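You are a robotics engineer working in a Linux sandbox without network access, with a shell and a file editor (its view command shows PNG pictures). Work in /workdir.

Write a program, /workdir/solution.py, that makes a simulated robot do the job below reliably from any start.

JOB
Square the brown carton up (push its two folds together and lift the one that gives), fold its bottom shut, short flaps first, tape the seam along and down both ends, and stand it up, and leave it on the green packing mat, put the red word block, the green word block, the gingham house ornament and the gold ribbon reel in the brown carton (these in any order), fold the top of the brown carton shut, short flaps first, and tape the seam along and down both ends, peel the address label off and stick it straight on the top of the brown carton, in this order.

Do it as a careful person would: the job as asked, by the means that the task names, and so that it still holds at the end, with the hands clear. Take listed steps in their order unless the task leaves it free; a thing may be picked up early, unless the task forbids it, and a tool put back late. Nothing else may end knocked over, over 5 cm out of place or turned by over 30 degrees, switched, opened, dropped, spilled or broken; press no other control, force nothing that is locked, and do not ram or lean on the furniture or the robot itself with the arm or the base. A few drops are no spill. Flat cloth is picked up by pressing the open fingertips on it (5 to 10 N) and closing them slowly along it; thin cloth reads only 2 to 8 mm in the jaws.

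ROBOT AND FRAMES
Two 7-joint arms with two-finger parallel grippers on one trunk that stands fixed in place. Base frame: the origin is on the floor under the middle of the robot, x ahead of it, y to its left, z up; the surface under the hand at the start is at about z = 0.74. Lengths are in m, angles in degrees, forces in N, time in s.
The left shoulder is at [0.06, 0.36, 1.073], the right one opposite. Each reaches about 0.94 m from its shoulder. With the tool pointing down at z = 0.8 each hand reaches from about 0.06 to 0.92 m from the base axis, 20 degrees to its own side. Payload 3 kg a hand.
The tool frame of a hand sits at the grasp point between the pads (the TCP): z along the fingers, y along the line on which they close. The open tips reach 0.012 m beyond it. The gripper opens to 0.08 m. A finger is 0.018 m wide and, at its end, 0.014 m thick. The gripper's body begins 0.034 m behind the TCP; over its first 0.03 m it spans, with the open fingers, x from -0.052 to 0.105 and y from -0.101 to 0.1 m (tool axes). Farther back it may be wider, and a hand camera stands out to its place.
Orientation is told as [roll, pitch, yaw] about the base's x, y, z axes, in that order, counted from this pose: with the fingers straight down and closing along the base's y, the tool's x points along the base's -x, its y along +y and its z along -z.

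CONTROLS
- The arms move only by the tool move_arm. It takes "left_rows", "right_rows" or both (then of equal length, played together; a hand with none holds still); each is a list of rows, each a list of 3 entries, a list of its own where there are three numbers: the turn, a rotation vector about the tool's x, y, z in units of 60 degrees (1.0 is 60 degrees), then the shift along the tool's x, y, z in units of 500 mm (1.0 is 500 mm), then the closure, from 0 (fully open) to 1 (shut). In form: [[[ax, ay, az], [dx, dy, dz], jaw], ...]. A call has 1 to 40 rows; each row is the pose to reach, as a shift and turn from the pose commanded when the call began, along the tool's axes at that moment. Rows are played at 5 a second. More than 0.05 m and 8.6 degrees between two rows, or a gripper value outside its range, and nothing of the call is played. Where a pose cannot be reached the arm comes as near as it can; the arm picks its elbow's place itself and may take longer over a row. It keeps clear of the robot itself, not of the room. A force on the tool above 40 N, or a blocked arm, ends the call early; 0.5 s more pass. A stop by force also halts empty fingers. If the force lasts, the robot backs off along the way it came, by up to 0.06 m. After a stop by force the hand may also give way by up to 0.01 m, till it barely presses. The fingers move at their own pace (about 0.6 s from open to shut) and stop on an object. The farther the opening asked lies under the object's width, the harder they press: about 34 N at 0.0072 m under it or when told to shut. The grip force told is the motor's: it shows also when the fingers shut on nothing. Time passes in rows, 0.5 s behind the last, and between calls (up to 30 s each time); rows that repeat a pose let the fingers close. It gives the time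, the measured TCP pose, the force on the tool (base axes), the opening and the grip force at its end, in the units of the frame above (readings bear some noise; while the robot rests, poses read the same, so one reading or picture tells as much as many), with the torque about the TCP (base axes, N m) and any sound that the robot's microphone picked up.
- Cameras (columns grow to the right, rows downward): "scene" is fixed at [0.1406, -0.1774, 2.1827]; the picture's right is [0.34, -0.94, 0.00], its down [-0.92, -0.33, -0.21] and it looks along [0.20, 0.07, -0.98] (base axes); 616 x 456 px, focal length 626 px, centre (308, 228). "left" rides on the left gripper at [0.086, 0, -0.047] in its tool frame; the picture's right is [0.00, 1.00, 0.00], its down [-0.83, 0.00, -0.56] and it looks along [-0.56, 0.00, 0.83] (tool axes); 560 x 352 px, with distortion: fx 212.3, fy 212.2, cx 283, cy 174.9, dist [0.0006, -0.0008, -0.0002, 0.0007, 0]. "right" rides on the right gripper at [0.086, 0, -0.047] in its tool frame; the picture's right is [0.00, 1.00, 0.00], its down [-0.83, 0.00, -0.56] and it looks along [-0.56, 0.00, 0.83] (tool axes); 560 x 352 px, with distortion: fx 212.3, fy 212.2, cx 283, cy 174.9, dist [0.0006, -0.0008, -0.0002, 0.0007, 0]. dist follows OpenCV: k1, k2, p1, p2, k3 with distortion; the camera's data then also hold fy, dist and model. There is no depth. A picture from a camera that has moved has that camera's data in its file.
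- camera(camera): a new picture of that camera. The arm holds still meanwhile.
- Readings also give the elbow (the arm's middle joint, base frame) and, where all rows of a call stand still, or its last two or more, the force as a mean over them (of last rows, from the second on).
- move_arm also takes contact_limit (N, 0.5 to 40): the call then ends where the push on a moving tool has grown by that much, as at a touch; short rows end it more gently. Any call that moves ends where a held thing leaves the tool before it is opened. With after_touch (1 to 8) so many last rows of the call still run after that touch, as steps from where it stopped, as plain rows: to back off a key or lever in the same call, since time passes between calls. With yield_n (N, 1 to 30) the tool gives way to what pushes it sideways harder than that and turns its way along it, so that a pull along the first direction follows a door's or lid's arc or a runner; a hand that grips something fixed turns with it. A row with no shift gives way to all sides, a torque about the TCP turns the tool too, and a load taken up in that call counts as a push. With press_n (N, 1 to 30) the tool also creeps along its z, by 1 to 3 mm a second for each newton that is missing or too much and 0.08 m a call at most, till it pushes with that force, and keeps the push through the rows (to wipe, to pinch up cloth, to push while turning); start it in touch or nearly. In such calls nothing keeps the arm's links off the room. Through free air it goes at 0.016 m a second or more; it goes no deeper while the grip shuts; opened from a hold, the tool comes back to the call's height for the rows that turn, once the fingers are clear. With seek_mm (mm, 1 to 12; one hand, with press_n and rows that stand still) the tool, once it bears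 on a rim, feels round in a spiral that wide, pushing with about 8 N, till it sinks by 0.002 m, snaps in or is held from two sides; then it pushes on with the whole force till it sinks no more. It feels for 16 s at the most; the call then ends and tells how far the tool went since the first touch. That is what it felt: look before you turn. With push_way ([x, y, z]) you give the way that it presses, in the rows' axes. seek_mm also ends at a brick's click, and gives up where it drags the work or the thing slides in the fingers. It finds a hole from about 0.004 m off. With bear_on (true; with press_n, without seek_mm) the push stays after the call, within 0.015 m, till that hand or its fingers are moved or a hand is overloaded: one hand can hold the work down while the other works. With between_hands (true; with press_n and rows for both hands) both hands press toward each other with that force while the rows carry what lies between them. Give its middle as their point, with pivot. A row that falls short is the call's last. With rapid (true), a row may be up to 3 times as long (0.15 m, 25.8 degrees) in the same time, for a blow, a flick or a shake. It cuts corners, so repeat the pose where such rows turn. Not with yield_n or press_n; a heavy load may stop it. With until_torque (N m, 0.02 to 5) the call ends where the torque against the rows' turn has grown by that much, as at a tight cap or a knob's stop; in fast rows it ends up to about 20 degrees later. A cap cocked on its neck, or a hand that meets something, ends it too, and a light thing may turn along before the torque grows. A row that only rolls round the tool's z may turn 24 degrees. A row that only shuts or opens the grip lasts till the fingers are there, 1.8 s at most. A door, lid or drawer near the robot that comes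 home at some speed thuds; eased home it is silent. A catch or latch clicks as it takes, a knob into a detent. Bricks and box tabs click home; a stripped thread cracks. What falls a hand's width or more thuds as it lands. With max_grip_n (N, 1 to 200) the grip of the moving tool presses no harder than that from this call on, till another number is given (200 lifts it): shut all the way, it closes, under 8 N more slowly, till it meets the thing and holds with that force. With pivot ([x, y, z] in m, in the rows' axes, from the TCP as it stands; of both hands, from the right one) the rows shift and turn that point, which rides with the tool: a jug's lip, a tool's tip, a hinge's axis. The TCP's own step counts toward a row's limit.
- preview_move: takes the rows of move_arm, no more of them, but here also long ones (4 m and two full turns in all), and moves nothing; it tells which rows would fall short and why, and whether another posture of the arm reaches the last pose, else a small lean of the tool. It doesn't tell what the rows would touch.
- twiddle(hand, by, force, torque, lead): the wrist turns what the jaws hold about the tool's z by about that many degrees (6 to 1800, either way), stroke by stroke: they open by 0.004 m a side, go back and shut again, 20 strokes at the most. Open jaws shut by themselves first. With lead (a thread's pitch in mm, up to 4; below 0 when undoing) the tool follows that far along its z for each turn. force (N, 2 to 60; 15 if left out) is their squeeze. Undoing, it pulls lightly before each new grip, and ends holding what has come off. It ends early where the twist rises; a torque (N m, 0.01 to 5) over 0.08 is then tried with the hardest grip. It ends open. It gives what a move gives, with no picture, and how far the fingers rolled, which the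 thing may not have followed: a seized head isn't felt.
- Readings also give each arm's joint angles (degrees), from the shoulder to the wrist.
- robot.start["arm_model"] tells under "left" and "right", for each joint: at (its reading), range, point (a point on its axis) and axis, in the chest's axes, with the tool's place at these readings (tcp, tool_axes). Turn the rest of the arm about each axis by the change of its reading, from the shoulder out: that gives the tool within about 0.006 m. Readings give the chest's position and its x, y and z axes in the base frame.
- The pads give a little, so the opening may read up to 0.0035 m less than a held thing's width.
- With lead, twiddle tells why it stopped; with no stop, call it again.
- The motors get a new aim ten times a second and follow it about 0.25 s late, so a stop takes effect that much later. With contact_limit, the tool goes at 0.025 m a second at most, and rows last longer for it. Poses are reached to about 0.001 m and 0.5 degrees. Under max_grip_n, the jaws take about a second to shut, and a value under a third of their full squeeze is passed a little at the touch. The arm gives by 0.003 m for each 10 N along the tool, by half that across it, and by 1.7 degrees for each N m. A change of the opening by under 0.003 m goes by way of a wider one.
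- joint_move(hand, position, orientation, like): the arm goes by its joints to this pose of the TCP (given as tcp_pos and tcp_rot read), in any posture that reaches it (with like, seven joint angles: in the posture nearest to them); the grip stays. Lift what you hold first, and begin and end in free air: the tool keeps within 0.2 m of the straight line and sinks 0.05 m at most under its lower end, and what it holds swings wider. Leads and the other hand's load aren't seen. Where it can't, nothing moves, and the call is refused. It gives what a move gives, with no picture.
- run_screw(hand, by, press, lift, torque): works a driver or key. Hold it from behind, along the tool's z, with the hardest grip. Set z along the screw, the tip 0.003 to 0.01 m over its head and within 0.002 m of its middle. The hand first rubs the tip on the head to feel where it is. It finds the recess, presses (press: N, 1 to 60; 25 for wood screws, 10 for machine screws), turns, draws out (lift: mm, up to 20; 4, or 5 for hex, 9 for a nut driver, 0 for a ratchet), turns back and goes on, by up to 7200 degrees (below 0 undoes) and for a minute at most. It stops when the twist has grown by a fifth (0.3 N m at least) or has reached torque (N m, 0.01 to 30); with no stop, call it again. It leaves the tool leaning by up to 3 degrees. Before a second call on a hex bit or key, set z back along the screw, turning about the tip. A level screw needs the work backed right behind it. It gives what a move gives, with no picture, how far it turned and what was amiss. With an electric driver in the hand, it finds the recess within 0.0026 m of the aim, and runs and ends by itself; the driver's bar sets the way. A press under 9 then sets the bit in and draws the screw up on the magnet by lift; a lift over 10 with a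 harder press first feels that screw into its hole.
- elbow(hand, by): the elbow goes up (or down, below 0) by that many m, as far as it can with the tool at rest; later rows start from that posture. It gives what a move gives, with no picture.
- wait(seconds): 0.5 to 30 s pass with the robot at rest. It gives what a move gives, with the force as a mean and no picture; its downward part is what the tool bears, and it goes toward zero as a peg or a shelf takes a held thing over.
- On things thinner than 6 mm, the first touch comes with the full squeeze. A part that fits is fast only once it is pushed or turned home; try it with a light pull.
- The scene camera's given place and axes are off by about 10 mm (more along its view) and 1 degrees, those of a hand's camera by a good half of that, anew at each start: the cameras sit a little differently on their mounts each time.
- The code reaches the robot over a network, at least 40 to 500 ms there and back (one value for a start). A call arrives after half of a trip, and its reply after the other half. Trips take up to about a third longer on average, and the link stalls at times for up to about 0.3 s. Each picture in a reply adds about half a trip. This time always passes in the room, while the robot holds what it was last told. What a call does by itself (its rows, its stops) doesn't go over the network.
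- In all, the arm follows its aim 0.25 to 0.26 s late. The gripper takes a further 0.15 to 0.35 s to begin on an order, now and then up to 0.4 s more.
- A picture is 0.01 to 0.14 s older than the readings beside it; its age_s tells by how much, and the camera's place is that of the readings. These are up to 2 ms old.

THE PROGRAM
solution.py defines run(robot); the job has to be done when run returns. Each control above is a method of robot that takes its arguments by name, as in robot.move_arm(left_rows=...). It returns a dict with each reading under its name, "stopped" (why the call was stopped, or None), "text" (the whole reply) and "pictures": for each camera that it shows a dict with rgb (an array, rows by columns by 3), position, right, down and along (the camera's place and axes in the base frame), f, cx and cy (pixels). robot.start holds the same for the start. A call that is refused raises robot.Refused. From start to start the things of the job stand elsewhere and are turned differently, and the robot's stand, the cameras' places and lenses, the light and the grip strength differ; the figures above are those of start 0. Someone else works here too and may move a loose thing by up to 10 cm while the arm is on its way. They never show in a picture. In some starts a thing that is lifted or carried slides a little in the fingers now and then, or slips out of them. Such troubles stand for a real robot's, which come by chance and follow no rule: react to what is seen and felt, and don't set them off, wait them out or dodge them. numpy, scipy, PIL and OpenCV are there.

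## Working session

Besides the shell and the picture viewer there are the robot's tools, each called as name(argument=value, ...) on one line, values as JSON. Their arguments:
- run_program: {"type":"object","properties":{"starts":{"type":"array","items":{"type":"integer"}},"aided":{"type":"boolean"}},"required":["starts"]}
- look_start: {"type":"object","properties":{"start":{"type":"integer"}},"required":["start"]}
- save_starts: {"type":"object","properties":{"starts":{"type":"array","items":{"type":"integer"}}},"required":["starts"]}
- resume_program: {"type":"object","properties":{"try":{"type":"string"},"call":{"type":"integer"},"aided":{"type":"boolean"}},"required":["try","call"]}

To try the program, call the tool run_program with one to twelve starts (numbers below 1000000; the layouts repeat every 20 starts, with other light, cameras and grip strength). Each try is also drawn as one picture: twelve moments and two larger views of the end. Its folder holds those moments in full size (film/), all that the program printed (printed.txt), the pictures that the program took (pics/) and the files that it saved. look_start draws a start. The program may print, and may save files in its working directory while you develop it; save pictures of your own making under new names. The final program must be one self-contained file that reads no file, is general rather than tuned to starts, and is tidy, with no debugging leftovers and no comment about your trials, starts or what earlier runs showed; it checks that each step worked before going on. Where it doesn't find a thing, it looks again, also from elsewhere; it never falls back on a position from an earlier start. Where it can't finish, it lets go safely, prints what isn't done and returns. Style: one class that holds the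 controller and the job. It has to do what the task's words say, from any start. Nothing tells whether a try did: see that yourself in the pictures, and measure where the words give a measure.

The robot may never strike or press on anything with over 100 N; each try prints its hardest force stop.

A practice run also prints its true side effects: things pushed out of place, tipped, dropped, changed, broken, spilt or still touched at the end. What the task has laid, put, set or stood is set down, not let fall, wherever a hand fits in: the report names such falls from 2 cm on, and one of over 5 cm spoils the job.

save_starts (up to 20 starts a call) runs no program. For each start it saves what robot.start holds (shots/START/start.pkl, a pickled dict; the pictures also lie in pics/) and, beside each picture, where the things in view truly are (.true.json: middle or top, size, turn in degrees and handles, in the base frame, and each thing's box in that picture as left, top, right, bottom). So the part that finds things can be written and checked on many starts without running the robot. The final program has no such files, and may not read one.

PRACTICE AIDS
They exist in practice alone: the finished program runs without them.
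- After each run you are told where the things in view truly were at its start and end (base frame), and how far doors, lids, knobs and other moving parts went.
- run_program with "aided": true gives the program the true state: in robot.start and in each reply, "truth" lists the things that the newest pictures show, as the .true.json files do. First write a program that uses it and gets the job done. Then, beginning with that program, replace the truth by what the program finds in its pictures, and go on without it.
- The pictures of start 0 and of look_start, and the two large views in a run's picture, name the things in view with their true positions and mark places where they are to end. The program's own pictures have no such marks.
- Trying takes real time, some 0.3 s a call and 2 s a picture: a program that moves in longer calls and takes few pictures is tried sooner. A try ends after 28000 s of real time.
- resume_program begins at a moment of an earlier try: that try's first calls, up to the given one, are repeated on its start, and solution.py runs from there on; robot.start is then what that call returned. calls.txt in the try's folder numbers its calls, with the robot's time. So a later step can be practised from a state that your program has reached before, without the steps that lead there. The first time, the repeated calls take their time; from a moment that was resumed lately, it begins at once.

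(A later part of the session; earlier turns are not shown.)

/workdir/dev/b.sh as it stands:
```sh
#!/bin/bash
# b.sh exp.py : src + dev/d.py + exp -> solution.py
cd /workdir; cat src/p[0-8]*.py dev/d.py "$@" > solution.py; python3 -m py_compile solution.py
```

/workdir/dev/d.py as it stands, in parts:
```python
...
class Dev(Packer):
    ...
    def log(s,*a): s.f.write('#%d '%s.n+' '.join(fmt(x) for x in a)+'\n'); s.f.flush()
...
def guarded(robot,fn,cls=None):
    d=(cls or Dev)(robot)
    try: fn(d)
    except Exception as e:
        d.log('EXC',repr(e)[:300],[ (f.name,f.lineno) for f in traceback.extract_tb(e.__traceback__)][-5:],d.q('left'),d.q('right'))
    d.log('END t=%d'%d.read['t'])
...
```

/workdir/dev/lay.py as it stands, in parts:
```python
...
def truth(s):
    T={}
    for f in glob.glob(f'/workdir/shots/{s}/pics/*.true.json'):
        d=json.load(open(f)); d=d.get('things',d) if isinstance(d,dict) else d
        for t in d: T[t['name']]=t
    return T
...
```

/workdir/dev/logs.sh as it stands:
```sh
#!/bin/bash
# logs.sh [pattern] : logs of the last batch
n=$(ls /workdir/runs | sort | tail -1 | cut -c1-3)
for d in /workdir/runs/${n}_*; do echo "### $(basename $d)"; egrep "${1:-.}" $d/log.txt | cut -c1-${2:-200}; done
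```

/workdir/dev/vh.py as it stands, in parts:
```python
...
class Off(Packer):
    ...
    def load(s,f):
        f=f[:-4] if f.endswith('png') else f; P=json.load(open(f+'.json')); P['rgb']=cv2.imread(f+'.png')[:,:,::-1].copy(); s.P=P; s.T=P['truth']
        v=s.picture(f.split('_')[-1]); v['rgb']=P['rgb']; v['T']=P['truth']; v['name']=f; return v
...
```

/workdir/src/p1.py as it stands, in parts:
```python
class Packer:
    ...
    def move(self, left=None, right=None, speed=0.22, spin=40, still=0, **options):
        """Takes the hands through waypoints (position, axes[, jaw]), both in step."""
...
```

```bash
cd /workdir; dev/logs.sh "TROUBLE|EXC|END|REFUSED|taped|label |offset|in hand| set | ! " 230
```

```text
### 071_start121
#31   REFUSED right [-11,17,5,145,108,-2,-108] [0.45,-0.488,1.099] None [-11,17,5,145,108,-2,-108]
#32   REFUSED right [-11,17,5,145,108,-2,-108] [0.45,-0.488,1.159] None [-11,17,5,145,108,-2,-108]
#33   REFUSED right [-11,17,5,145,108,-2,-108] [0.45,-0.608,1.219] None [-11,17,5,145,108,-2,-108]
#33 TROUBLE the right arm finds no way [('square_up', 798), ('take_gun', 1043)] [18,-25,0,143,0,62,18] [-11,17,5,145,108,-2,-108] bw=178 rw=2
#41   REFUSED right [-20,-34,1,152,6,46,-15] [0.45,-0.488,0.804] [-11.1, 17.4, 4.9, 145.0, 108.5, -2.0, -108.2] [-20,-34,1,152,6,46,-15]
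#43   REFUSED right [-20,-27,1,133,1,74,-19] [0.45,-0.488,0.804] [-11.1, 17.4, 4.9, 145.0, 108.5, -2.0, -108.2] [-20,-27,1,133,1,74,-19]
#45   REFUSED right [-32,-18,0,116,0,82,-33] [0.45,-0.488,0.804] [-11.1, 17.4, 4.9, 145.0, 108.5, -2.0, -108.2] [-32,-18,0,116,0,82,-33]
#53   REFUSED right [-20,-34,0,152,5,46,-15] [0.45,-0.488,0.804] [-11.1, 17.4, 4.9, 145.0, 108.5, -2.0, -108.2] [-20,-34,0,152,5,46,-15]
#55   REFUSED right [-19,-27,1,133,0,74,-18] [0.45,-0.488,0.804] [-11.1, 17.4, 4.9, 145.0, 108.5, -2.0, -108.2] [-19,-27,1,133,0,74,-18]
#57   REFUSED right [-32,-18,0,116,0,82,-32] [0.45,-0.488,0.804] [-11.1, 17.4, 4.9, 145.0, 108.5, -2.0, -108.2] [-32,-18,0,116,0,82,-32]
#291 TROUBLE the tape roller does not find the carton [('tape', 1137), ('tape_seam', 1103), ('run_roller', 1590)] [58,25,-5,111,-42,26,78] [-16,42,38,81,44,91,60] bbf=90 btf=1 bw=89 fbf=90 lbf=91 rbf=92 rw=90
#295  ! heard: snap
#353 TROUBLE the tape roller does not find the carton [('tape', 1137), ('tape_seam', 1103), ('run_roller', 1590)] [65,25,-9,112,-40,25,76] [-25,32,40,98,48,87,54] bbf=90 btf=1 bw=90 fbf=90 lbf=91 rbf=91
#357  ! heard: snap
#411 TROUBLE the tape roller does not find the carton [('tape', 1137), ('tape_seam', 1103), ('run_roller', 1590)] [68,24,-7,113,-41,26,78] [1,19,4,109,62,95,44] bbf=90 btf=1 bw=91 fbf=90 ftf=0 lbf=91 rbf=91
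#415  ! heard: snap
#472 TROUBLE the tape roller does not find the carton [('tape', 1137), ('tape_seam', 1103), ('run_roller', 1590)] [66,24,-1,112,-46,29,83] [-7,10,9,118,61,95,43] bbf=90 btf=1 bw=92 fbf=90 ftf=0 lbf=91 rbf=91
#476  ! heard: snap
#504   REFUSED right [-17,18,9,146,100,-1,-106] [0.453,-0.499,1.099] None [-17,18,9,146,100,-1,-106]
#505   REFUSED right [-17,18,9,146,100,-1,-106] [0.453,-0.499,1.159] None [-17,18,9,146,100,-1,-106]
#506   REFUSED right [-17,18,9,146,100,-1,-106] [0.453,-0.619,1.219] None [-17,18,9,146,100,-1,-106]
#506 TROUBLE the right arm finds no way [('tape', 1136), ('take_gun', 1043)] [17,-25,1,143,0,62,18] [-17,18,9,146,100,-1,-106] bbf=53 btf=0 bw=92 lbf=91 lw=87 rbf=91
#518 END t=1030
### 071_start130
#288  ! heard: snap
#303   taped True
#392   set [31.,-4.,18.] -176.000 9
#413   set [-21.,0.,18.] 17.000 6
#434   set [-311.,-11.,4.] 163.000 0
#450   set [3.,3.,46.] 95.000 4
#471   set [-0.,7.,70.] -117.000 4
#610  ! heard: snap
#625   taped True
#641 == label t=1429
#657   offset [0.,0.,1.8] [0.,0.,0.]
#657   in hand 1.10 (array([ 1.,  3., 43.]), 60)
#663 == press_label t=1489
#667   label 1.18 (array([-0.03466667,  0.00733333,  0.0525    ]), '-3.1') (array([-0.03555556,  0.008     ,  0.0525    ]), 177.0, 0, [0.844, 0.846])
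#689 END t=1526
### 071_start131
#285  ! heard: snap
#300   taped True
#381  ! stopped in row 1 (left hand): the force on the tool passed its limit at 40 N (the readings are from after the stop); the commanded pose is now the measured one
#381 TROUBLE a move was stopped: stopped in row 1 (left hand): the force on the tool passed its limit at 40 N (the readings are from after the stop); the commanded [('grip', 349), ('move_one', 338), ('move', 311)] [6,27,23,138,-11
#405   REFUSED left [14,-12,20,155,-38,14,-117] [0.492,-0.266,0.978] [45, 30, 15, 100, 0, 40, 70] [-24,-20,-1,139,0,62,-25]
#412   set [32.,-3.,18.] 3.000 9
#433   set [-20.,4.,18.] -164.000 6
#454   set [-291.,-27.,4.] 7.000 0
#470   set [2.,3.,46.] -86.000 1
#491   set [-1.,5.,70.] 132.000 1
#625  ! heard: snap
#640   taped True
#656 == label t=1469
#672   offset [-2.6,0.,0.5] [0.,0.5,0.]
#672   in hand 1.21 (array([ 2.,  3., 44.]), 59)
#678 == press_label t=1530
#682   label 1.16 (array([-0.034     , -0.00333333,  0.0525    ]), '0.0') (array([-0.03355556, -0.00444444,  0.0525    ]), 180.0, 0, [0.844, 0.846])
#704 END t=1566
### 071_start138
#297  ! heard: snap
#312   taped True
#417   set [32.,-2.,18.] -175.000 9
#438   set [-21.,-1.,17.] -162.000 6
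#450 TROUBLE something is in the way of the hand [('pack', 1259), ('make_room', 1246)] [10,31,24,133,-119,26,-30] [-22,-20,-3,139,-1,62,-24] bbf=90 btf=-45 bw=90 fbf=90 lbf=89 ltf=-47 lw=89
#469 TROUBLE something is in the way of the hand [('pack', 1259), ('make_room', 1246)] [10,31,24,133,-119,25,-30] [-24,-20,-1,139,0,62,-25] bbf=90 btf=-45 bw=90 fbf=90 lbf=89 ltf=-47 lw=89
#488 TROUBLE something is in the way of the hand [('pack', 1259), ('make_room', 1246)] [10,31,24,134,-119,25,-29] [-25,-20,0,139,0,62,-25] bbf=90 btf=-45 bw=90 fbf=90 lbf=89 ltf=-47 lw=89
#507 TROUBLE something is in the way of the hand [('pack', 1259), ('make_room', 1246)] [9,31,24,133,-119,25,-29] [-25,-20,-1,139,0,62,-25] bbf=90 btf=-45 bw=90 fbf=90 lbf=89 ltf=-47 lw=89
#526 TROUBLE something is in the way of the hand [('pack', 1259), ('make_room', 1246)] [9,31,24,133,-120,25,-30] [-25,-20,0,139,0,62,-25] bbf=90 btf=-45 bw=90 fbf=90 lbf=89 ltf=-47 lw=89
#529 END t=1029
```

```bash
cd /workdir; sed -n 1,60p runs/071_start121/log.txt | cut -c1-220 | grep -v REFUSED; echo; grep -A7 "== pack red" runs/071_start131/log.txt | cut -c1-330;  grep -A6 "== pack ging" runs/071_start138/log.txt | cut -c1-230
```

```text
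#0 == survey t=0
#15 cal 0.23 [-0.7,-0.7] [0.465,-0.186,0.]
#15 == square_up t=21
#19   flat 1.09 [0.423,-0.233] -71 err [5.4,0.1] 1.1
#22   gun True 0.81 [0.398,-0.481] -7 err [-0.,-2.,1.]
#25   gun True 0.78 [0.398,-0.482] -7 err [-0.,-3.,1.]
#33 TROUBLE the right arm finds no way [('square_up', 798), ('take_gun', 1043)] [18,-25,0,143,0,62,18] [-11,17,5,145,108,-2,-108] bw=178 rw=2
#73   flat 1.08 [0.423,-0.233] -72 err [4.7,-0.3] 0.8
#76   gun True 0.80 [0.397,-0.485] -6 err [-0.,-2.,1.]
#79   gun True 0.77 [0.396,-0.485] -6 err [-1.,-2.,1.]
#96   flat 1.08 [0.423,-0.232] -71 err [5.1,0.5] 1.1
#107   flat 1.07 [0.463,-0.249] -115 err [-0.8,-1.5] -0.4
#164   carton 0.46 0.46 [0.456,-0.267] -114 moved [0.,-2.] [0, 0, 0, 0] err [-2.,-0.6] 0.6 [0, 0, 0, 0] w90
#164 == turn_bottom_up t=306
#180   carton 0.59 0.59 [0.491,-0.156] -89 moved [1.,-1.] [0, 0, 0, 0] err [-2.2,-0.7] 0.7 [0, 0, 0, 0] w90
#196   carton 0.72 0.72 [0.494,-0.155] -90 moved [4.,0.] [0, 0, 0, 0] err [2.4,0.5] 0.3 [0, 0, 0, 0] w89
#196 == fold_shut t=378
#208   carton 0.76 0.76 [0.492,-0.157] -83 moved [-2.,-2.] [-50, -46, 0, 0] err [1.3,-3.3] -0.6 [-47, -48, 0, 0] w93
#220   carton 0.96 0.96 [0.494,-0.159] -82 moved [2.,-2.] [-50, -46, 91, 90] err [1.7,-1.6] -0.6 [-47, -48, 91, 92] w91
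#236   carton 1.01 1.01 [0.54,-0.132] -144 moved [0.,-2.] [-50, -46, 91, 90] err [0.1,-2.5] 0.2 [-46, -48, 91, 92] w90
#248   carton 0.70 0.70 [0.54,-0.13] -143 moved [0.,2.] [49, 50, 91, 90] err [0.,-1.4] 0.3 [49, 50, 91, 92] w91
#248 == tape t=500
#251   gun True 0.78 [0.395,-0.558] -5 err [0.,-1.,1.]
#254   gun True 0.78 [0.394,-0.558] -5 err [-1.,-1.,0.]
#291   roller 269 1r 0r 0r 2r 3r 4r 4r 4r 4r 4r 5r 4r 4r 4r 4r 4r 4r 5r 4r 4r 5r 4r 0.024 (array([-38.,  22.,  12.]), 90)
#291 TROUBLE the tape roller does not find the carton [('tape', 1137), ('tape_seam', 1103), ('run_roller', 1590)] [58,25,-5,111,-42,26,78] [-16,42,38,81,44,91,60] bbf=90 btf=1 bw=89 fbf=90 lbf=91 rbf=92 rw=90
#295  ! heard: snap
#311   carton 0.66 0.67 [0.5,-0.162] -148 moved [-41.,-32.] [53, 52, 91, 85] err [0.1,-0.1] -0.3 [53, 53, 91, 91] w92
#314   gun True 0.76 [0.398,-0.488] -5 err [-0.,-2.,0.]
#317   gun True 0.78 [0.398,-0.488] -5 err [-0.,-2.,0.]
#353   roller 332 0r 0r 0r 1r 2r 3r 4r 4r 4r 4r 4r 4r 4r 4r 5r 4r 4r 4r 4r 4r 5r 0.024 (array([-36.,  21.,  11.]), 90)
#353 TROUBLE the tape roller does not find the carton [('tape', 1137), ('tape_seam', 1103), ('run_roller', 1590)] [65,25,-9,112,-40,25,76] [-25,32,40,98,48,87,54] bbf=90 btf=1 bw=90 fbf=90 lbf=91 rbf=91
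#357  ! heard: snap
#373   carton 0.64 0.64 [0.459,-0.188] -151 moved [-41.,-27.] [53, 52, 91, 85] err [0.7,-0.9] 0.0 [53, 53, 91, 91] w92
#376   gun True 0.76 [0.399,-0.49] -5 err [0.,-2.,1.]
#379   gun True 0.77 [0.399,-0.49] -5 err [-0.,-2.,1.]
#411   roller 394 1r 1r 1r 0r 1r 3r 3r 4r 3r 3r 4r 4r 4r 4r 4r 4r 4r 0.024 (array([-37.,  22.,  11.]), 90)
#411 TROUBLE the tape roller does not find the carton [('tape', 1137), ('tape_seam', 1103), ('run_roller', 1590)] [68,24,-7,113,-41,26,78] [1,19,4,109,62,95,44] bbf=90 btf=1 bw=91 fbf=90 ftf=0 lbf=91 rbf=91
#415  ! heard: snap
#431   carton 0.66 0.67 [0.419,-0.21] -153 moved [-39.,-22.] [53, 52, 90, 85] err [0.5,-0.6] 0.1 [53, 53, 91, 91] w92
#434   gun True 0.75 [0.401,-0.493] -4 err [1.,-1.,1.]
#437   gun True 0.78 [0.399,-0.494] -4 err [-1.,-2.,1.]
#472   roller 452 0r 0r 0r 2r 3r 3r 4r 4r 4r 4r 4r 4r 4r 4r 4r 4r 4r 4r 5r 4r 0.024 (array([-38.,  22.,  11.]), 89)
#472 TROUBLE the tape roller does not find the carton [('tape', 1137), ('tape_seam', 1103), ('run_roller', 1590)] [66,24,-1,112,-46,29,83] [-7,10,9,118,61,95,43] bbf=90 btf=1 bw=92 fbf=90 ftf=0 lbf=91 rbf=91
#476  ! heard: snap
#492   carton 0.64 0.64 [0.381,-0.231] -156 moved [-39.,-21.] [53, 52, 90, 84] err [0.8,-1.] -0.4 [53, 53, 91, 91] w92
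#495   gun True 0.74 [0.401,-0.496] -3 err [-0.,-2.,0.]
#498   gun True 0.77 [0.401,-0.496] -3 err [-0.,-2.,0.]

#372 == pack red word block t=846
#375   red True 1.93 [0.441,0.098] -8 err [1.,1.,1.]
#378   red True 2.18 [0.44,0.097] -7 err [0.,0.,2.]
#381  ! stopped in row 1 (left hand): the force on the tool passed its limit at 40 N (the readings are from after the stop); the commanded pose is now the measured one
#381 TROUBLE a move was stopped: stopped in row 1 (left hand): the force on the tool passed its limit at 40 N (the readings are from after the stop); the commanded [('grip', 349), ('move_one', 338), ('move', 311)] [6,27,23,138,-119,20,-47] [-26,-20,1,139,0,61,-25] bbf=90 bw=89 lbf=90 ltf=-48 lw=90 rtf=-48 rw=90
#393   carton 1.09 1.09 [0.501,-0.243] -85 moved [0.,0.] [-49, -47, -50, -49] err [0.7,0.3] -0.4 [-47, -47, -48, -48] w89
#396   red True 1.93 [0.441,0.099] -6 err [1.,2.,1.]
#399   red True 2.19 [0.44,0.097] -5 err [0.,0.,2.]
#442 == pack gingham house ornament t=878
#445   ornament True 1.92 [0.455,0.058] 95 err [2.,-1.,-1.]
#448   ornament True 1.91 [0.455,0.058] 95 err [2.,-1.,-1.]
#450 TROUBLE something is in the way of the hand [('pack', 1259), ('make_room', 1246)] [10,31,24,133,-119,26,-30] [-22,-20,-3,139,-1,62,-24] bbf=90 btf=-45 bw=90 fbf=90 lbf=89 ltf=-47 lw=89
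#461   carton 1.03 1.03 [0.526,-0.205] -85 moved [-1.,0.] [-46, -46, -47, -47] err [1.5,0.4] 0.1 [-45, -46, -47, -47] w90
#464   ornament True 1.93 [0.455,0.059] 96 err [2.,0.,0.]
#467   ornament True 1.90 [0.455,0.058] 95 err [2.,-1.,-1.]
```

View /workdir/runs/071_start121/film.png

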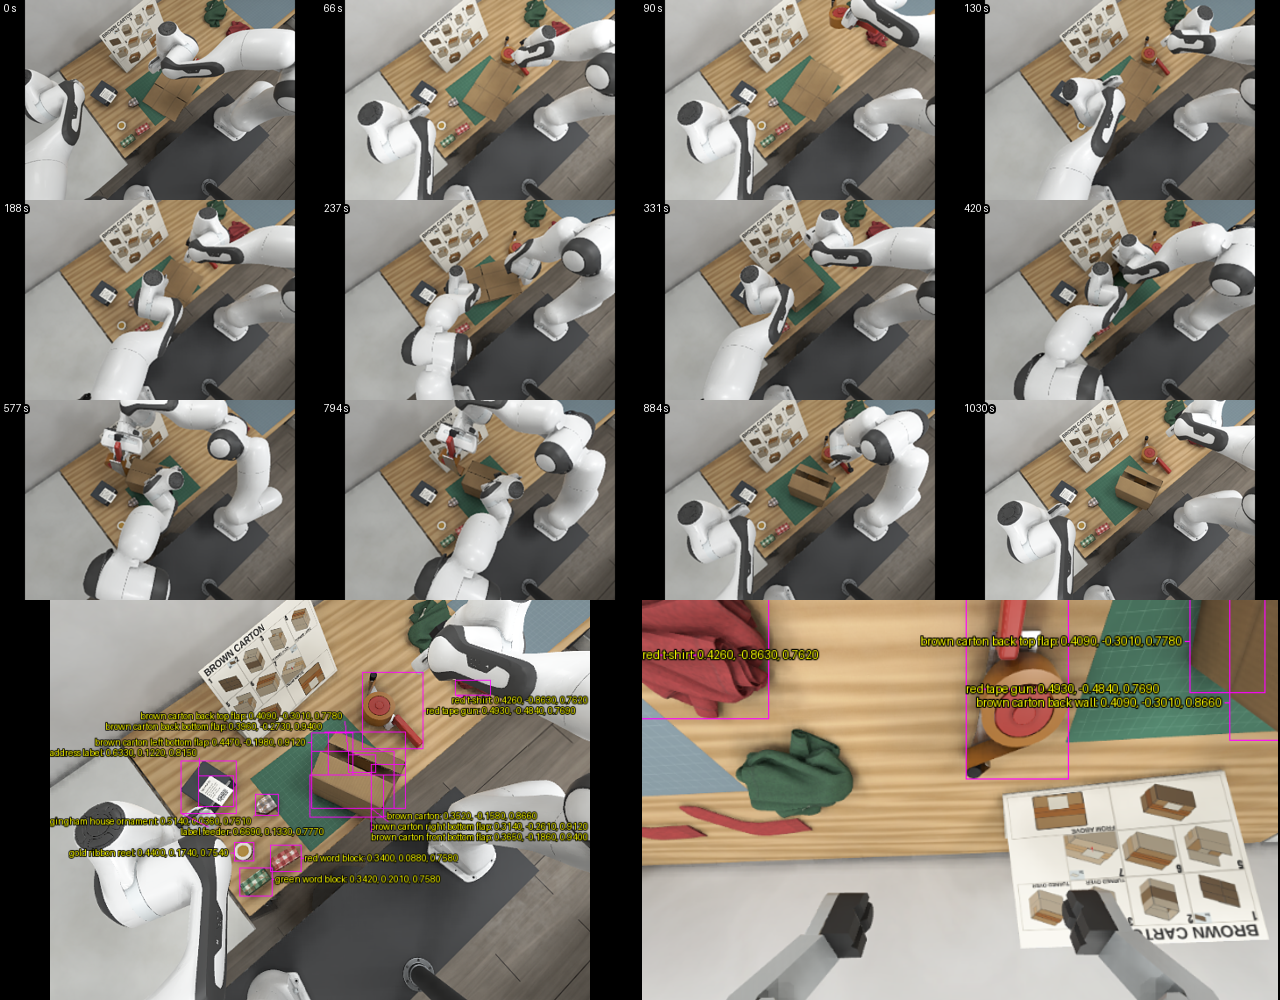

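```bash
cd /workdir; grep -h roller runs/071_start130/log.txt runs/071_start131/log.txt runs/071_start138/log.txt runs/062_start*/log.txt | cut -c1-170 | awk 'NR%4==1'; python3 - <<'E'
import json
for run,a,b in (('071_start121',255,296),):
  for l in open('/workdir/runs/%s/truth.jsonl'%run):
    r=json.loads(l)
    if a<=r['n']<=b:
        T={t['name']:t for t in r['truth']}
        g=lambda k,f:T.get(k,{}).get(f)
        print(r['n'],r['t'],g('brown carton','centre'),g('brown carton','yaw'),g('brown carton','tilt'),g('brown carton back bottom flap','now'),g('brown carton front bottom flap','now'),g('brown carton left wall','centre'),g('red tape gun','centre'))
E
```

```text
#234   roller 216 0r 0r 1r 0r 1r 2r 4r 4r 4r 4r 5r 4r 4r 5r 4r 5r 5r 5r 0.023 (array([-37.,  20.,  12.]), 90)
#550   roller 536 0r 0r 0r 0r 0r 2r 4r 4r 5r 4r 5r 5r 5r 5r 0.022 (array([-39.,  19.,  12.]), 90)
#228   roller 215 0r 0r 0r 0r 2r 3r 4r 4r 5r 5r 5r 5r 5r 0.022 (array([-38.,  18.,  12.]), 90)
#569   roller 556 0r 0r 0r 0r 0r 2r 3r 4r 5r 5r 5r 5r 5r 0.022 (array([-39.,  18.,  11.]), 91)
#240   roller 227 0r 0r 0r 0r 0r 1r 3r 4r 5r 5r 5r 5r 5r 0.022 (array([-37.,  17.,  11.]), 90)
#225   roller 214 1r 0r 0r 0r 2r 3r 5r 5r 5r 5r 5r 0.022 (array([-37.,  18.,  11.]), 90)
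#547   roller 534 0r 0r 0r 0r 2r 3r 4r 5r 4r 5r 6r 6r 5r 0.022 (array([-37.,  18.,  11.]), 90)
#228   roller 216 1r 1r 0r 0r 2r 2r 4r 5r 5r 5r 5r 5r 0.022 (array([-41.,  18.,  11.]), 90)
#226   roller 214 1r 0r 0r 2r 3r 4r 5r 5r 5r 4r 5r 5r 0.022 (array([-37.,  18.,  13.]), 90)
#547   roller 532 0r 0r 0r 0r 1r 2r 4r 4r 5r 4r 5r 5r 5r 4r 5r 0.022 (array([-37.,  19.,  13.]), 90)
255 513.9 [0.497, -0.065, 0.866] -144.0 90 None 49.4 None [0.49, -0.55, 0.769]
256 516.5 [0.497, -0.065, 0.866] -144.0 90 None 49.4 None [0.49, -0.55, 0.769]
257 518.1 [0.497, -0.065, 0.866] -144.0 90 None 49.4 None [0.49, -0.55, 0.769]
258 519.8 [0.497, -0.065, 0.866] -144.0 90 None 49.4 None [0.49, -0.55, 0.769]
259 522.2 [0.497, -0.065, 0.866] -144.0 90 None 49.4 None [0.487, -0.55, 0.803]
260 525.4 [0.497, -0.065, 0.866] -144.0 90 None 49.4 [0.631, -0.063, 0.866] [0.487, -0.551, 1.098]
261 527.7 [0.497, -0.065, 0.866] -144.0 90 50.2 49.4 [0.631, -0.063, 0.866] [0.488, -0.551, 1.097]
262 532.2 [0.497, -0.065, 0.866] -144.0 90 50.2 49.4 [0.631, -0.063, 0.866] [0.638, -0.056, 1.186]
263 533.8 [0.497, -0.065, 0.866] -144.0 90 50.2 49.4 [0.631, -0.063, 0.866] [0.64, -0.055, 1.187]
264 537.1 [0.497, -0.065, 0.866] -144.0 90 50.2 49.4 [0.631, -0.063, 0.866] [0.694, -0.016, 1.044]
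265 539.7 [0.497, -0.065, 0.866] -144.0 90 50.2 49.4 [0.631, -0.063, 0.866] [0.694, -0.016, 1.045]
266 543.4 [0.503, -0.069, 0.866] -148.0 90 82.0 82.0 None [0.694, -0.016, 1.044]
267 544.2 [0.503, -0.069, 0.866] -148.0 90 87.2 87.4 None [0.694, -0.016, 1.045]
268 546.5 [0.503, -0.069, 0.866] -147.0 90 90.4 90.4 None [0.694, -0.016, 1.045]
269 547.5 [0.503, -0.069, 0.866] -147.0 90 90.4 90.4 None [0.689, -0.019, 1.018]
270 549.2 [0.503, -0.069, 0.866] -147.0 90 90.4 90.4 None [0.68, -0.025, 1.017]
271 550.8 [0.503, -0.069, 0.866] -147.0 90 90.4 90.4 None [0.678, -0.027, 1.017]
272 552.5 [0.503, -0.069, 0.866] -147.0 90 90.4 90.4 None [0.677, -0.027, 1.017]
273 554.1 [0.503, -0.069, 0.866] -147.0 90 90.4 90.4 None [0.676, -0.029, 1.018]
274 555.8 [0.503, -0.069, 0.866] -147.0 90 90.4 90.4 None [0.675, -0.029, 1.018]
275 557.4 [0.502, -0.069, 0.866] -147.0 90 90.4 90.4 None [0.674, -0.029, 1.018]
276 559.1 [0.502, -0.069, 0.866] -147.0 90 90.4 90.4 None [0.673, -0.03, 1.018]
277 560.7 [0.502, -0.069, 0.866] -147.0 90 90.4 90.4 None [0.671, -0.031, 1.018]
278 562.4 [0.502, -0.069, 0.866] -147.0 90 90.4 90.4 None [0.67, -0.031, 1.018]
279 564.0 [0.502, -0.069, 0.866] -147.0 90 90.4 90.4 None [0.67, -0.032, 1.018]
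280 565.6 [0.502, -0.069, 0.866] -147.0 90 90.4 90.4 None [0.669, -0.032, 1.018]
281 567.5 [0.502, -0.069, 0.866] -147.0 90 90.4 90.4 None [0.668, -0.034, 1.028]
282 569.2 [0.502, -0.069, 0.867] -147.0 90 90.4 90.4 None [0.667, -0.034, 1.028]
283 570.8 [0.502, -0.069, 0.867] -147.0 90 90.4 90.4 None [0.666, -0.035, 1.028]
284 572.5 [0.502, -0.069, 0.866] -147.0 90 90.4 90.4 None [0.666, -0.035, 1.029]
285 574.1 [0.502, -0.069, 0.866] -147.0 90 90.4 90.4 None [0.665, -0.036, 1.029]
286 575.7 [0.502, -0.069, 0.866] -147.0 90 90.4 90.4 None [0.664, -0.036, 1.029]
287 577.4 [0.502, -0.069, 0.866] -147.0 90 90.4 90.4 None [0.663, -0.036, 1.029]
288 579.0 [0.502, -0.069, 0.866] -147.0 90 90.4 90.4 None [0.663, -0.037, 1.029]
289 580.7 [0.502, -0.069, 0.866] -147.0 90 90.4 90.4 None [0.662, -0.038, 1.029]
290 582.3 [0.502, -0.069, 0.866] -147.0 90 90.4 90.4 None [0.661, -0.039, 1.029]
291 584.2 [0.502, -0.069, 0.867] -147.0 90 90.4 90.4 None [0.661, -0.039, 1.039]
292 585.6 [0.496, -0.07, 0.866] -148.0 90 69.2 68.5 [0.632, -0.076, 0.866] [0.659, -0.04, 1.038]
293 587.1 [0.496, -0.07, 0.866] -147.0 90 69.2 68.4 [0.631, -0.075, 0.866] [0.665, -0.048, 1.061]
294 589.2 [0.462, -0.094, 0.866] -148.0 90 53.3 53.3 [0.595, -0.101, 0.866] [0.662, -0.102, 1.058]
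295 590.5 [0.462, -0.094, 0.866] -148.0 90 53.3 53.3 [0.595, -0.102, 0.866] [0.662, -0.103, 1.159]
296 592.6 [0.462, -0.094, 0.866] -148.0 90 53.3 53.3 [0.595, -0.102, 0.866] [0.662, -0.102, 1.159]
```

```bash
cd /workdir; python3 - <<'E'
import pickle,glob
s=pickle.load(open('shots/0/start.pkl','rb')); print(s.keys()); print(s['text'][:1500] if 'text' in s else '')
E
cat > dev/y7.py <<'E'
def job(d):
    d.move(left=(*d.aim['left'],1.0),right=(*d.aim['right'],1.0),still=6,max_grip_n=200); d.log(d.read['left_grip_force'],d.read['right_grip_force'])
def run(robot): guarded(robot,job,Dev)
E
dev/b.sh dev/y7.py
```

```text
dict_keys(['stopped', 'text', 't', 'left_tcp_pos', 'left_tcp_rot', 'left_contact_force', 'left_ft_torque', 'left_grip_width', 'left_grip_force', 'left_joint angles', 'left_elbow', 'right_tcp_pos', 'right_tcp_rot', 'right_contact_force', 'right_ft_torque', 'right_grip_width', 'right_grip_force', 'right_joint angles', 'right_elbow', 'chest position', 'chest axes', 'pictures', 'arm_model'])
t: 0.0
left_tcp_pos: [0.6052, 0.2779, 0.9842]
left_tcp_rot: [0.0, 0.0, 0.0]
left_contact_force: [-0.6, 0.7, 0.3]
left_ft_torque: [0.01, -0.01, 0.02]
left_grip_width: 0.0803
left_grip_force: 0.1
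left_joint angles: [5.7, 6.5, 2.9, 124.0, -0.4, 49.5, 8.9]
left_elbow: [0.1785, 0.3457, 1.379]
right_tcp_pos: [0.5826, -0.338, 1.0219]
right_tcp_rot: [0.0, 0.0, 0.0]
right_contact_force: [0.1, -0.6, -1.0]
right_ft_torque: [0.01, 0.02, 0.0]
right_grip_width: 0.0801
right_grip_force: 0.0
right_joint angles: [3.3, -1.0, -0.9, 127.4, 0.0, 53.6, 2.4]
right_elbow: [0.1375, -0.357, 1.3904]
chest position: [-0.0, -0.0001, 1.0729]
chest axes: [[1.0, 0.0004, 0.0], [-0.0004, 1.0, 0.0], [0.0, 0.0, 1.0]]
```

run_program(starts=[121,130,131,138,47,51], aided=true)

```text
start 121: the program ran to its end; ended at 3 s after 1 calls; force stops 0; side effects: none; picture: runs/072_start121/film.png
truly, at the start (base frame, m): green packing mat top [0.466, -0.185, 0.74], turned -90.0 degrees; red word block middle [0.34, 0.088, 0.758], turned -98.0 degrees; brown carton inside top [0.354, -0.174, 0.818], turned -73.0 degrees; green word block middle [0.342, 0.201, 0.758], turned 87.0 degrees; gingham house ornament middle [0.513, 0.034, 0.751], turned -8.0 degrees; gold ribbon reel middle [0.44, 0.174, 0.754], turned -46.0 degrees; address label middle [0.633, 0.122, 0.815], turned -73.0 degrees; brown carton back top flap middle [0.526, -0.278, 0.751], turned to 0.0 degrees (shut 90.0, open 0.0); brown carton back wall middle [0.441, -0.304, 0.751], turned to 178.0 degrees (shut 90.0, open 0.0); brown carton front top flap middle [0.482, -0.135, 0.742], turned to 0.0 degrees (shut 90.0, open 0.0); brown carton left top flap middle [0.468, -0.102, 0.748], turned to 0.0 degrees (shut 90.0, open 0.0); brown carton left wall middle [0.386, -0.127, 0.748], turned to 2.0 degrees (shut 90.0, open 0.0); label feeder middle [0.669, 0.133, 0.777], turned -73.0 degrees; brown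 carton back bottom flap middle [0.356, -0.33, 0.751], turned to 0.0 degrees (shut 90.0, open 0.0); brown carton front bottom flap middle [0.312, -0.187, 0.742], turned to 0.0 degrees (shut 90.0, open 0.0); brown carton left bottom flap middle [0.305, -0.152, 0.748], turned to 0.0 degrees (shut 90.0, open 0.0)
truly, at the end (base frame, m): green packing mat top [0.466, -0.185, 0.74], turned -90.0 degrees; red word block middle [0.34, 0.088, 0.758], turned -98.0 degrees; brown carton inside top [0.354, -0.174, 0.818], turned -73.0 degrees; green word block middle [0.342, 0.201, 0.758], turned 87.0 degrees; gingham house ornament middle [0.513, 0.034, 0.751], turned -8.0 degrees; gold ribbon reel middle [0.44, 0.174, 0.754], turned -46.0 degrees; address label middle [0.633, 0.122, 0.815], turned -73.0 degrees; brown carton back top flap middle [0.526, -0.278, 0.751], turned to 0.0 degrees (shut 90.0, open 0.0); brown carton back wall middle [0.441, -0.304, 0.751], turned to 178.0 degrees (shut 90.0, open 0.0); brown carton front top flap middle [0.482, -0.135, 0.742], turned to 0.0 degrees (shut 90.0, open 0.0); brown carton left top flap middle [0.468, -0.102, 0.748], turned to 0.0 degrees (shut 90.0, open 0.0); brown carton left wall middle [0.386, -0.127, 0.748], turned to 2.0 degrees (shut 90.0, open 0.0); label feeder middle [0.669, 0.133, 0.777], turned -73.0 degrees; brown carton back bottom flap middle [0.356, -0.33, 0.751], turned to 0.0 degrees (shut 90.0, open 0.0); brown carton front bottom flap middle [0.312, -0.187, 0.742], turned to 0.0 degrees (shut 90.0, open 0.0); brown carton left bottom flap middle [0.305, -0.152, 0.748], turned to 0.0 degrees (shut 90.0, open 0.0)
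truly, parts that move: brown carton back top flap turns from 90 (shut) to 0 (open) degrees: 0 at the start, 0 to 0 on the way, 0 at the end; brown carton back wall turns from 90 (shut) to 0 (open) degrees: 178 at the start, 178 to 178 on the way, 178 at the end; brown carton front top flap turns from 90 (shut) to 0 (open) degrees: 0 at the start, 0 to 0 on the way, 0 at the end; brown carton left top flap turns from 90 (shut) to 0 (open) degrees: 0 at the start, 0 to 0 on the way, 0 at the end; brown carton left wall turns from 90 (shut) to 0 (open) degrees: 2 at the start, 2 to 2 on the way, 2 at the end; brown carton back bottom flap turns from 90 (shut) to 0 (open) degrees: 0 at the start, 0 to 0 on the way, 0 at the end; brown carton front bottom flap turns from 90 (shut) to 0 (open) degrees: 0 at the start, 0 to 0 on the way, 0 at the end; brown carton left bottom flap turns from 90 (shut) to 0 (open) degrees: 0 at the start, 0 to 0 on the way, 0 at the end

start 130: the program ran to its end; ended at 3 s after 1 calls; force stops 0; side effects: none; picture: runs/072_start130/film.png
truly, at the start (base frame, m): brown carton middle [0.549, -0.182, 0.742], turned 6.0 degrees; green packing mat top [0.566, -0.185, 0.74], turned -90.0 degrees; red word block middle [0.475, 0.095, 0.758], turned 58.0 degrees; brown carton inside top [0.554, -0.226, 0.818], turned 6.0 degrees; green word block middle [0.484, 0.217, 0.758], turned 165.0 degrees; gingham house ornament middle [0.595, 0.064, 0.751], turned 74.0 degrees; gold ribbon reel middle [0.602, 0.153, 0.754], turned 19.0 degrees; address label middle [0.726, 0.142, 0.815], turned -93.0 degrees; brown carton left bottom flap middle [0.524, -0.27, 0.748], turned to 0.0 degrees (shut 90.0, open 0.0);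 brown carton front bottom flap middle [0.559, -0.27, 0.742], turned to 0.0 degrees (shut 90.0, open 0.0); brown carton back bottom flap middle [0.708, -0.254, 0.751], turned to 0.0 degrees (shut 90.0, open 0.0); brown carton left wall middle [0.515, -0.185, 0.748], turned to 2.0 degrees (shut 90.0, open 0.0); red tape gun middle [0.586, -0.529, 0.769], turned 17.0 degrees; label feeder middle [0.764, 0.141, 0.777], turned -93.0 degrees; brown carton back wall middle [0.698, -0.165, 0.751], turned to 178.0 degrees (shut 90.0, open 0.0); brown carton left top flap middle [0.505, -0.101, 0.748], turned to 0.0 degrees (shut 90.0, open 0.0)
truly, at the end (base frame, m): brown carton middle [0.549, -0.182, 0.742], turned 6.0 degrees; green packing mat top [0.566, -0.185, 0.74], turned -90.0 degrees; red word block middle [0.475, 0.095, 0.758], turned 58.0 degrees; brown carton inside top [0.554, -0.226, 0.818], turned 6.0 degrees; green word block middle [0.484, 0.217, 0.758], turned 165.0 degrees; gingham house ornament middle [0.595, 0.064, 0.751], turned 74.0 degrees; gold ribbon reel middle [0.602, 0.153, 0.754], turned 19.0 degrees; address label middle [0.726, 0.142, 0.815], turned -93.0 degrees; brown carton left bottom flap middle [0.524, -0.27, 0.748], turned to 0.0 degrees (shut 90.0, open 0.0); brown carton front bottom flap middle [0.559, -0.27, 0.742], turned to 0.0 degrees (shut 90.0, open 0.0); brown carton back bottom flap middle [0.708, -0.254, 0.751], turned to 0.0 degrees (shut 90.0, open 0.0); brown carton left wall middle [0.515, -0.185, 0.748], turned to 2.0 degrees (shut 90.0, open 0.0); red tape gun middle [0.586, -0.529, 0.769], turned 17.0 degrees; label feeder middle [0.764, 0.141, 0.777], turned -93.0 degrees; brown carton back wall middle [0.698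, -0.165, 0.751], turned to 178.0 degrees (shut 90.0, open 0.0); brown carton left top flap middle [0.505, -0.101, 0.748], turned to 0.0 degrees (shut 90.0, open 0.0)
truly, parts that move: brown carton left bottom flap turns from 90 (shut) to 0 (open) degrees: 0 at the start, 0 to 0 on the way, 0 at the end; brown carton front bottom flap turns from 90 (shut) to 0 (open) degrees: 0 at the start, 0 to 0 on the way, 0 at the end; brown carton back bottom flap turns from 90 (shut) to 0 (open) degrees: 0 at the start, 0 to 0 on the way, 0 at the end; brown carton left wall turns from 90 (shut) to 0 (open) degrees: 2 at the start, 2 to 2 on the way, 2 at the end; brown carton back wall turns from 90 (shut) to 0 (open) degrees: 178 at the start, 178 to 178 on the way, 178 at the end; brown carton left top flap turns from 90 (shut) to 0 (open) degrees: 0 at the start, 0 to 0 on the way, 0 at the end

start 131: the program ran to its end; ended at 3 s after 1 calls; force stops 0; side effects: none; picture: runs/072_start131/film.png
truly, at the start (base frame, m): green packing mat top [0.566, -0.185, 0.74], turned -90.0 degrees; red word block middle [0.44, 0.097, 0.758], turned 170.0 degrees; brown carton inside top [0.642, -0.091, 0.818], turned -147.0 degrees; green word block middle [0.432, 0.179, 0.758], turned -26.0 degrees; gingham house ornament middle [0.454, -0.003, 0.751], turned 96.0 degrees; gold ribbon reel middle [0.646, 0.231, 0.754], turned -152.0 degrees; address label middle [0.684, 0.115, 0.815], turned -90.0 degrees; brown carton back top flap middle [0.588, -0.284, 0.751], turned to 0.0 degrees (shut 90.0, open 0.0); brown carton back wall middle [0.54, -0.209, 0.751], turned to 178.0 degrees (shut 90.0, open 0.0); label feeder middle [0.722, 0.115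, 0.777], turned -90.0 degrees; brown carton front top flap middle [0.714, -0.203, 0.742], turned to 0.0 degrees (shut 90.0, open 0.0); brown carton back bottom flap middle [0.492, -0.134, 0.751], turned to 0.0 degrees (shut 90.0, open 0.0); brown carton left top flap middle [0.741, -0.181, 0.748], turned to 0.0 degrees (shut 90.0, open 0.0); brown carton left wall middle [0.695, -0.109, 0.748], turned to 2.0 degrees (shut 90.0, open 0.0); brown carton right bottom flap middle [0.464, -0.157, 0.744], turned to -0.0 degrees (shut 90.0, open 0.0); red tape gun middle [0.585, -0.488, 0.769], turned 6.0 degrees
truly, at the end (base frame, m): green packing mat top [0.566, -0.185, 0.74], turned -90.0 degrees; red word block middle [0.44, 0.097, 0.758], turned 170.0 degrees; brown carton inside top [0.642, -0.091, 0.818], turned -147.0 degrees; green word block middle [0.432, 0.179, 0.758], turned -26.0 degrees; gingham house ornament middle [0.454, -0.003, 0.751], turned 96.0 degrees; gold ribbon reel middle [0.646, 0.231, 0.754], turned -152.0 degrees; address label middle [0.684, 0.115, 0.815], turned -90.0 degrees; brown carton back top flap middle [0.588, -0.284, 0.751], turned to 0.0 degrees (shut 90.0, open 0.0); brown carton back wall middle [0.54, -0.209, 0.751], turned to 178.0 degrees (shut 90.0, open 0.0); label feeder middle [0.722, 0.115, 0.777], turned -90.0 degrees; brown carton front top flap middle [0.714, -0.203, 0.742], turned to 0.0 degrees (shut 90.0, open 0.0); brown carton back bottom flap middle [0.492, -0.134, 0.751], turned to 0.0 degrees (shut 90.0, open 0.0); brown carton left top flap middle [0.741, -0.181, 0.748], turned to 0.0 degrees (shut 90.0, open 0.0); brown carton left wall middle [0.695, -0.109, 0.748], turned to 2.0 degrees (shut 90.0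, open 0.0); brown carton right bottom flap middle [0.464, -0.157, 0.744], turned to -0.0 degrees (shut 90.0, open 0.0); red tape gun middle [0.585, -0.488, 0.769], turned 6.0 degrees
truly, parts that move: brown carton back top flap turns from 90 (shut) to 0 (open) degrees: 0 at the start, 0 to 0 on the way, 0 at the end; brown carton back wall turns from 90 (shut) to 0 (open) degrees: 178 at the start, 178 to 178 on the way, 178 at the end; brown carton front top flap turns from 90 (shut) to 0 (open) degrees: 0 at the start, 0 to 0 on the way, 0 at the end; brown carton back bottom flap turns from 90 (shut) to 0 (open) degrees: 0 at the start, 0 to 0 on the way, 0 at the end; brown carton left top flap turns from 90 (shut) to 0 (open) degrees: 0 at the start, 0 to 0 on the way, 0 at the end; brown carton left wall turns from 90 (shut) to 0 (open) degrees: 2 at the start, 2 to 2 on the way, 2 at the end; brown carton right bottom flap turns from 90 (shut) to 0 (open) degrees: -0 at the start, -0 to -0 on the way, -0 at the end

start 138: the program ran to its end; ended at 3 s after 1 calls; force stops 0; side effects: none; picture: runs/072_start138/film.png
truly, at the start (base frame, m): brown carton middle [0.515, -0.143, 0.742], turned -71.0 degrees; green packing mat top [0.466, -0.185, 0.74], turned -90.0 degrees; red word block middle [0.357, 0.047, 0.758], turned 42.0 degrees; brown carton inside top [0.472, -0.157, 0.818], turned -71.0 degrees; green word block middle [0.356, 0.189, 0.758], turned -128.0 degrees; gingham house ornament middle [0.453, 0.059, 0.751], turned 6.0 degrees; gold ribbon reel middle [0.452, 0.193, 0.754], turned -109.0 degrees; address label middle [0.545, 0.09, 0.815], turned -79.0 degrees; label feeder middle [0.582, 0.098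, 0.777], turned -79.0 degrees; brown carton back wall middle [0.563, -0.285, 0.751], turned to 178.0 degrees (shut 90.0, open 0.0); brown carton back bottom flap middle [0.478, -0.313, 0.751], turned to 0.0 degrees (shut 90.0, open 0.0); brown carton back top flap middle [0.647, -0.256, 0.751], turned to 0.0 degrees (shut 90.0, open 0.0); red tape gun middle [0.526, -0.504, 0.769], turned -10.0 degrees; brown carton front bottom flap middle [0.43, -0.171, 0.742], turned to 0.0 degrees (shut 90.0, open 0.0); brown carton left wall middle [0.503, -0.109, 0.748], turned to 2.0 degrees (shut 90.0, open 0.0); brown carton left bottom flap middle [0.423, -0.136, 0.748], turned to 0.0 degrees (shut 90.0, open 0.0)
truly, at the end (base frame, m): brown carton middle [0.515, -0.143, 0.742], turned -71.0 degrees; green packing mat top [0.466, -0.185, 0.74], turned -90.0 degrees; red word block middle [0.357, 0.047, 0.758], turned 42.0 degrees; brown carton inside top [0.472, -0.157, 0.818], turned -71.0 degrees; green word block middle [0.356, 0.189, 0.758], turned -128.0 degrees; gingham house ornament middle [0.453, 0.059, 0.751], turned 6.0 degrees; gold ribbon reel middle [0.452, 0.193, 0.754], turned -109.0 degrees; address label middle [0.545, 0.09, 0.815], turned -79.0 degrees; label feeder middle [0.582, 0.098, 0.777], turned -79.0 degrees; brown carton back wall middle [0.563, -0.285, 0.751], turned to 178.0 degrees (shut 90.0, open 0.0); brown carton back bottom flap middle [0.478, -0.313, 0.751], turned to 0.0 degrees (shut 90.0, open 0.0); brown carton back top flap middle [0.647, -0.256, 0.751], turned to 0.0 degrees (shut 90.0, open 0.0); red tape gun middle [0.526, -0.504, 0.769], turned -10.0 degrees; brown carton front bottom flap middle [0.43, -0.171, 0.742],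 turned to 0.0 degrees (shut 90.0, open 0.0); brown carton left wall middle [0.503, -0.109, 0.748], turned to 2.0 degrees (shut 90.0, open 0.0); brown carton left bottom flap middle [0.423, -0.136, 0.748], turned to 0.0 degrees (shut 90.0, open 0.0)
truly, parts that move: brown carton back wall turns from 90 (shut) to 0 (open) degrees: 178 at the start, 178 to 178 on the way, 178 at the end; brown carton back bottom flap turns from 90 (shut) to 0 (open) degrees: 0 at the start, 0 to 0 on the way, 0 at the end; brown carton back top flap turns from 90 (shut) to 0 (open) degrees: 0 at the start, 0 to 0 on the way, 0 at the end; brown carton front bottom flap turns from 90 (shut) to 0 (open) degrees: 0 at the start, 0 to 0 on the way, 0 at the end; brown carton left wall turns from 90 (shut) to 0 (open) degrees: 2 at the start, 2 to 2 on the way, 2 at the end; brown carton left bottom flap turns from 90 (shut) to 0 (open) degrees: 0 at the start, 0 to 0 on the way, 0 at the end

start 47: the program ran to its end; ended at 3 s after 1 calls; force stops 0; side effects: none; picture: runs/072_start47/film.png
truly, at the start (base frame, m): brown carton middle [0.38, -0.091, 0.742], turned -86.0 degrees; green packing mat top [0.466, -0.085, 0.74], turned -90.0 degrees; red word block middle [0.359, 0.167, 0.758], turned 104.0 degrees; brown carton inside top [0.335, -0.094, 0.818], turned -86.0 degrees; green word block middle [0.338, 0.36, 0.758], turned 61.0 degrees; gingham house ornament middle [0.483, 0.135, 0.751], turned 5.0 degrees; gold ribbon reel middle [0.427, 0.279, 0.754], turned 76.0 degrees; address label middle [0.578, 0.225, 0.815], turned -94.0 degrees; label feeder middle [0.616, 0.223, 0.777], turned -94.0 degrees; brown carton back top flap middle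 [0.48, -0.234, 0.751], turned to 0.0 degrees (shut 90.0, open 0.0); carton leaflet middle [0.822, -0.058, 0.873], turned -92.0 degrees; brown carton front top flap middle [0.468, -0.084, 0.742], turned to 0.0 degrees (shut 90.0, open 0.0); brown carton left top flap middle [0.462, -0.05, 0.748], turned to 0.0 degrees (shut 90.0, open 0.0); brown carton back wall middle [0.391, -0.24, 0.751], turned to 178.0 degrees (shut 90.0, open 0.0); brown carton left wall middle [0.377, -0.056, 0.748], turned to 2.0 degrees (shut 90.0, open 0.0); red tape gun middle [0.479, -0.423, 0.769], turned -2.0 degrees
truly, at the end (base frame, m): brown carton middle [0.38, -0.091, 0.742], turned -86.0 degrees; green packing mat top [0.466, -0.085, 0.74], turned -90.0 degrees; red word block middle [0.359, 0.167, 0.758], turned 104.0 degrees; brown carton inside top [0.335, -0.094, 0.818], turned -86.0 degrees; green word block middle [0.338, 0.36, 0.758], turned 61.0 degrees; gingham house ornament middle [0.483, 0.135, 0.751], turned 5.0 degrees; gold ribbon reel middle [0.427, 0.279, 0.754], turned 76.0 degrees; address label middle [0.578, 0.225, 0.815], turned -94.0 degrees; label feeder middle [0.616, 0.223, 0.777], turned -94.0 degrees; brown carton back top flap middle [0.48, -0.234, 0.751], turned to 0.0 degrees (shut 90.0, open 0.0); carton leaflet middle [0.822, -0.058, 0.873], turned -92.0 degrees; brown carton front top flap middle [0.468, -0.084, 0.742], turned to 0.0 degrees (shut 90.0, open 0.0); brown carton left top flap middle [0.462, -0.05, 0.748], turned to 0.0 degrees (shut 90.0, open 0.0); brown carton back wall middle [0.391, -0.24, 0.751], turned to 178.0 degrees (shut 90.0, open 0.0); brown carton left wall middle [0.377, -0.056, 0.748], turned to 2.0 degrees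 (shut 90.0, open 0.0); red tape gun middle [0.479, -0.423, 0.769], turned -2.0 degrees
truly, parts that move: brown carton back top flap turns from 90 (shut) to 0 (open) degrees: 0 at the start, 0 to 0 on the way, 0 at the end; brown carton front top flap turns from 90 (shut) to 0 (open) degrees: 0 at the start, 0 to 0 on the way, 0 at the end; brown carton left top flap turns from 90 (shut) to 0 (open) degrees: 0 at the start, 0 to 0 on the way, 0 at the end; brown carton back wall turns from 90 (shut) to 0 (open) degrees: 178 at the start, 178 to 178 on the way, 178 at the end; brown carton left wall turns from 90 (shut) to 0 (open) degrees: 2 at the start, 2 to 2 on the way, 2 at the end

start 51: the program ran to its end; ended at 3 s after 1 calls; force stops 0; side effects: none; picture: runs/072_start51/film.png
truly, at the start (base frame, m): green packing mat top [0.566, -0.185, 0.74], turned -90.0 degrees; red word block middle [0.44, 0.097, 0.758], turned 170.0 degrees; brown carton inside top [0.642, -0.091, 0.818], turned -147.0 degrees; green word block middle [0.432, 0.179, 0.758], turned -26.0 degrees; gingham house ornament middle [0.454, -0.003, 0.751], turned 96.0 degrees; gold ribbon reel middle [0.646, 0.231, 0.754], turned -152.0 degrees; address label middle [0.684, 0.115, 0.815], turned -90.0 degrees; brown carton back wall middle [0.54, -0.209, 0.751], turned to 178.0 degrees (shut 90.0, open 0.0); brown carton back top flap middle [0.588, -0.284, 0.751], turned to 0.0 degrees (shut 90.0, open 0.0); brown carton back bottom flap middle [0.492, -0.134, 0.751], turned to 0.0 degrees (shut 90.0, open 0.0); brown carton right bottom flap middle [0.464, -0.157, 0.744], turned to -0.0 degrees (shut 90.0, open 0.0); label feeder middle [0.722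, 0.115, 0.777], turned -90.0 degrees; brown carton front top flap middle [0.714, -0.203, 0.742], turned to 0.0 degrees (shut 90.0, open 0.0); brown carton left wall middle [0.695, -0.109, 0.748], turned to 2.0 degrees (shut 90.0, open 0.0); brown carton left top flap middle [0.741, -0.181, 0.748], turned to 0.0 degrees (shut 90.0, open 0.0); red tape gun middle [0.585, -0.488, 0.769], turned 6.0 degrees
truly, at the end (base frame, m): green packing mat top [0.566, -0.185, 0.74], turned -90.0 degrees; red word block middle [0.44, 0.097, 0.758], turned 170.0 degrees; brown carton inside top [0.642, -0.091, 0.818], turned -147.0 degrees; green word block middle [0.432, 0.179, 0.758], turned -26.0 degrees; gingham house ornament middle [0.454, -0.003, 0.751], turned 96.0 degrees; gold ribbon reel middle [0.646, 0.231, 0.754], turned -152.0 degrees; address label middle [0.684, 0.115, 0.815], turned -90.0 degrees; brown carton back wall middle [0.54, -0.209, 0.751], turned to 178.0 degrees (shut 90.0, open 0.0); brown carton back top flap middle [0.588, -0.284, 0.751], turned to 0.0 degrees (shut 90.0, open 0.0); brown carton back bottom flap middle [0.492, -0.134, 0.751], turned to 0.0 degrees (shut 90.0, open 0.0); brown carton right bottom flap middle [0.464, -0.157, 0.744], turned to -0.0 degrees (shut 90.0, open 0.0); label feeder middle [0.722, 0.115, 0.777], turned -90.0 degrees; brown carton front top flap middle [0.714, -0.203, 0.742], turned to 0.0 degrees (shut 90.0, open 0.0); brown carton left top flap middle [0.741, -0.181, 0.748], turned to 0.0 degrees (shut 90.0, open 0.0); brown carton left wall middle [0.695, -0.109, 0.748], turned to 2.0 degrees (shut 90.0, open 0.0); red tape gun middle [0.585, -0.488, 0.769], turned 6.0 degrees
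truly, parts that move: brown carton back wall turns from 90 (shut) to 0 (open) degrees: 178 at the start, 178 to 178 on the way, 178 at the end; brown carton back top flap turns from 90 (shut) to 0 (open) degrees: 0 at the start, 0 to 0 on the way, 0 at the end; brown carton back bottom flap turns from 90 (shut) to 0 (open) degrees: 0 at the start, 0 to 0 on the way, 0 at the end; brown carton right bottom flap turns from 90 (shut) to 0 (open) degrees: -0 at the start, -0 to -0 on the way, -0 at the end; brown carton front top flap turns from 90 (shut) to 0 (open) degrees: 0 at the start, 0 to 0 on the way, 0 at the end; brown carton left wall turns from 90 (shut) to 0 (open) degrees: 2 at the start, 2 to 2 on the way, 2 at the end; brown carton left top flap turns from 90 (shut) to 0 (open) degrees: 0 at the start, 0 to 0 on the way, 0 at the end
```

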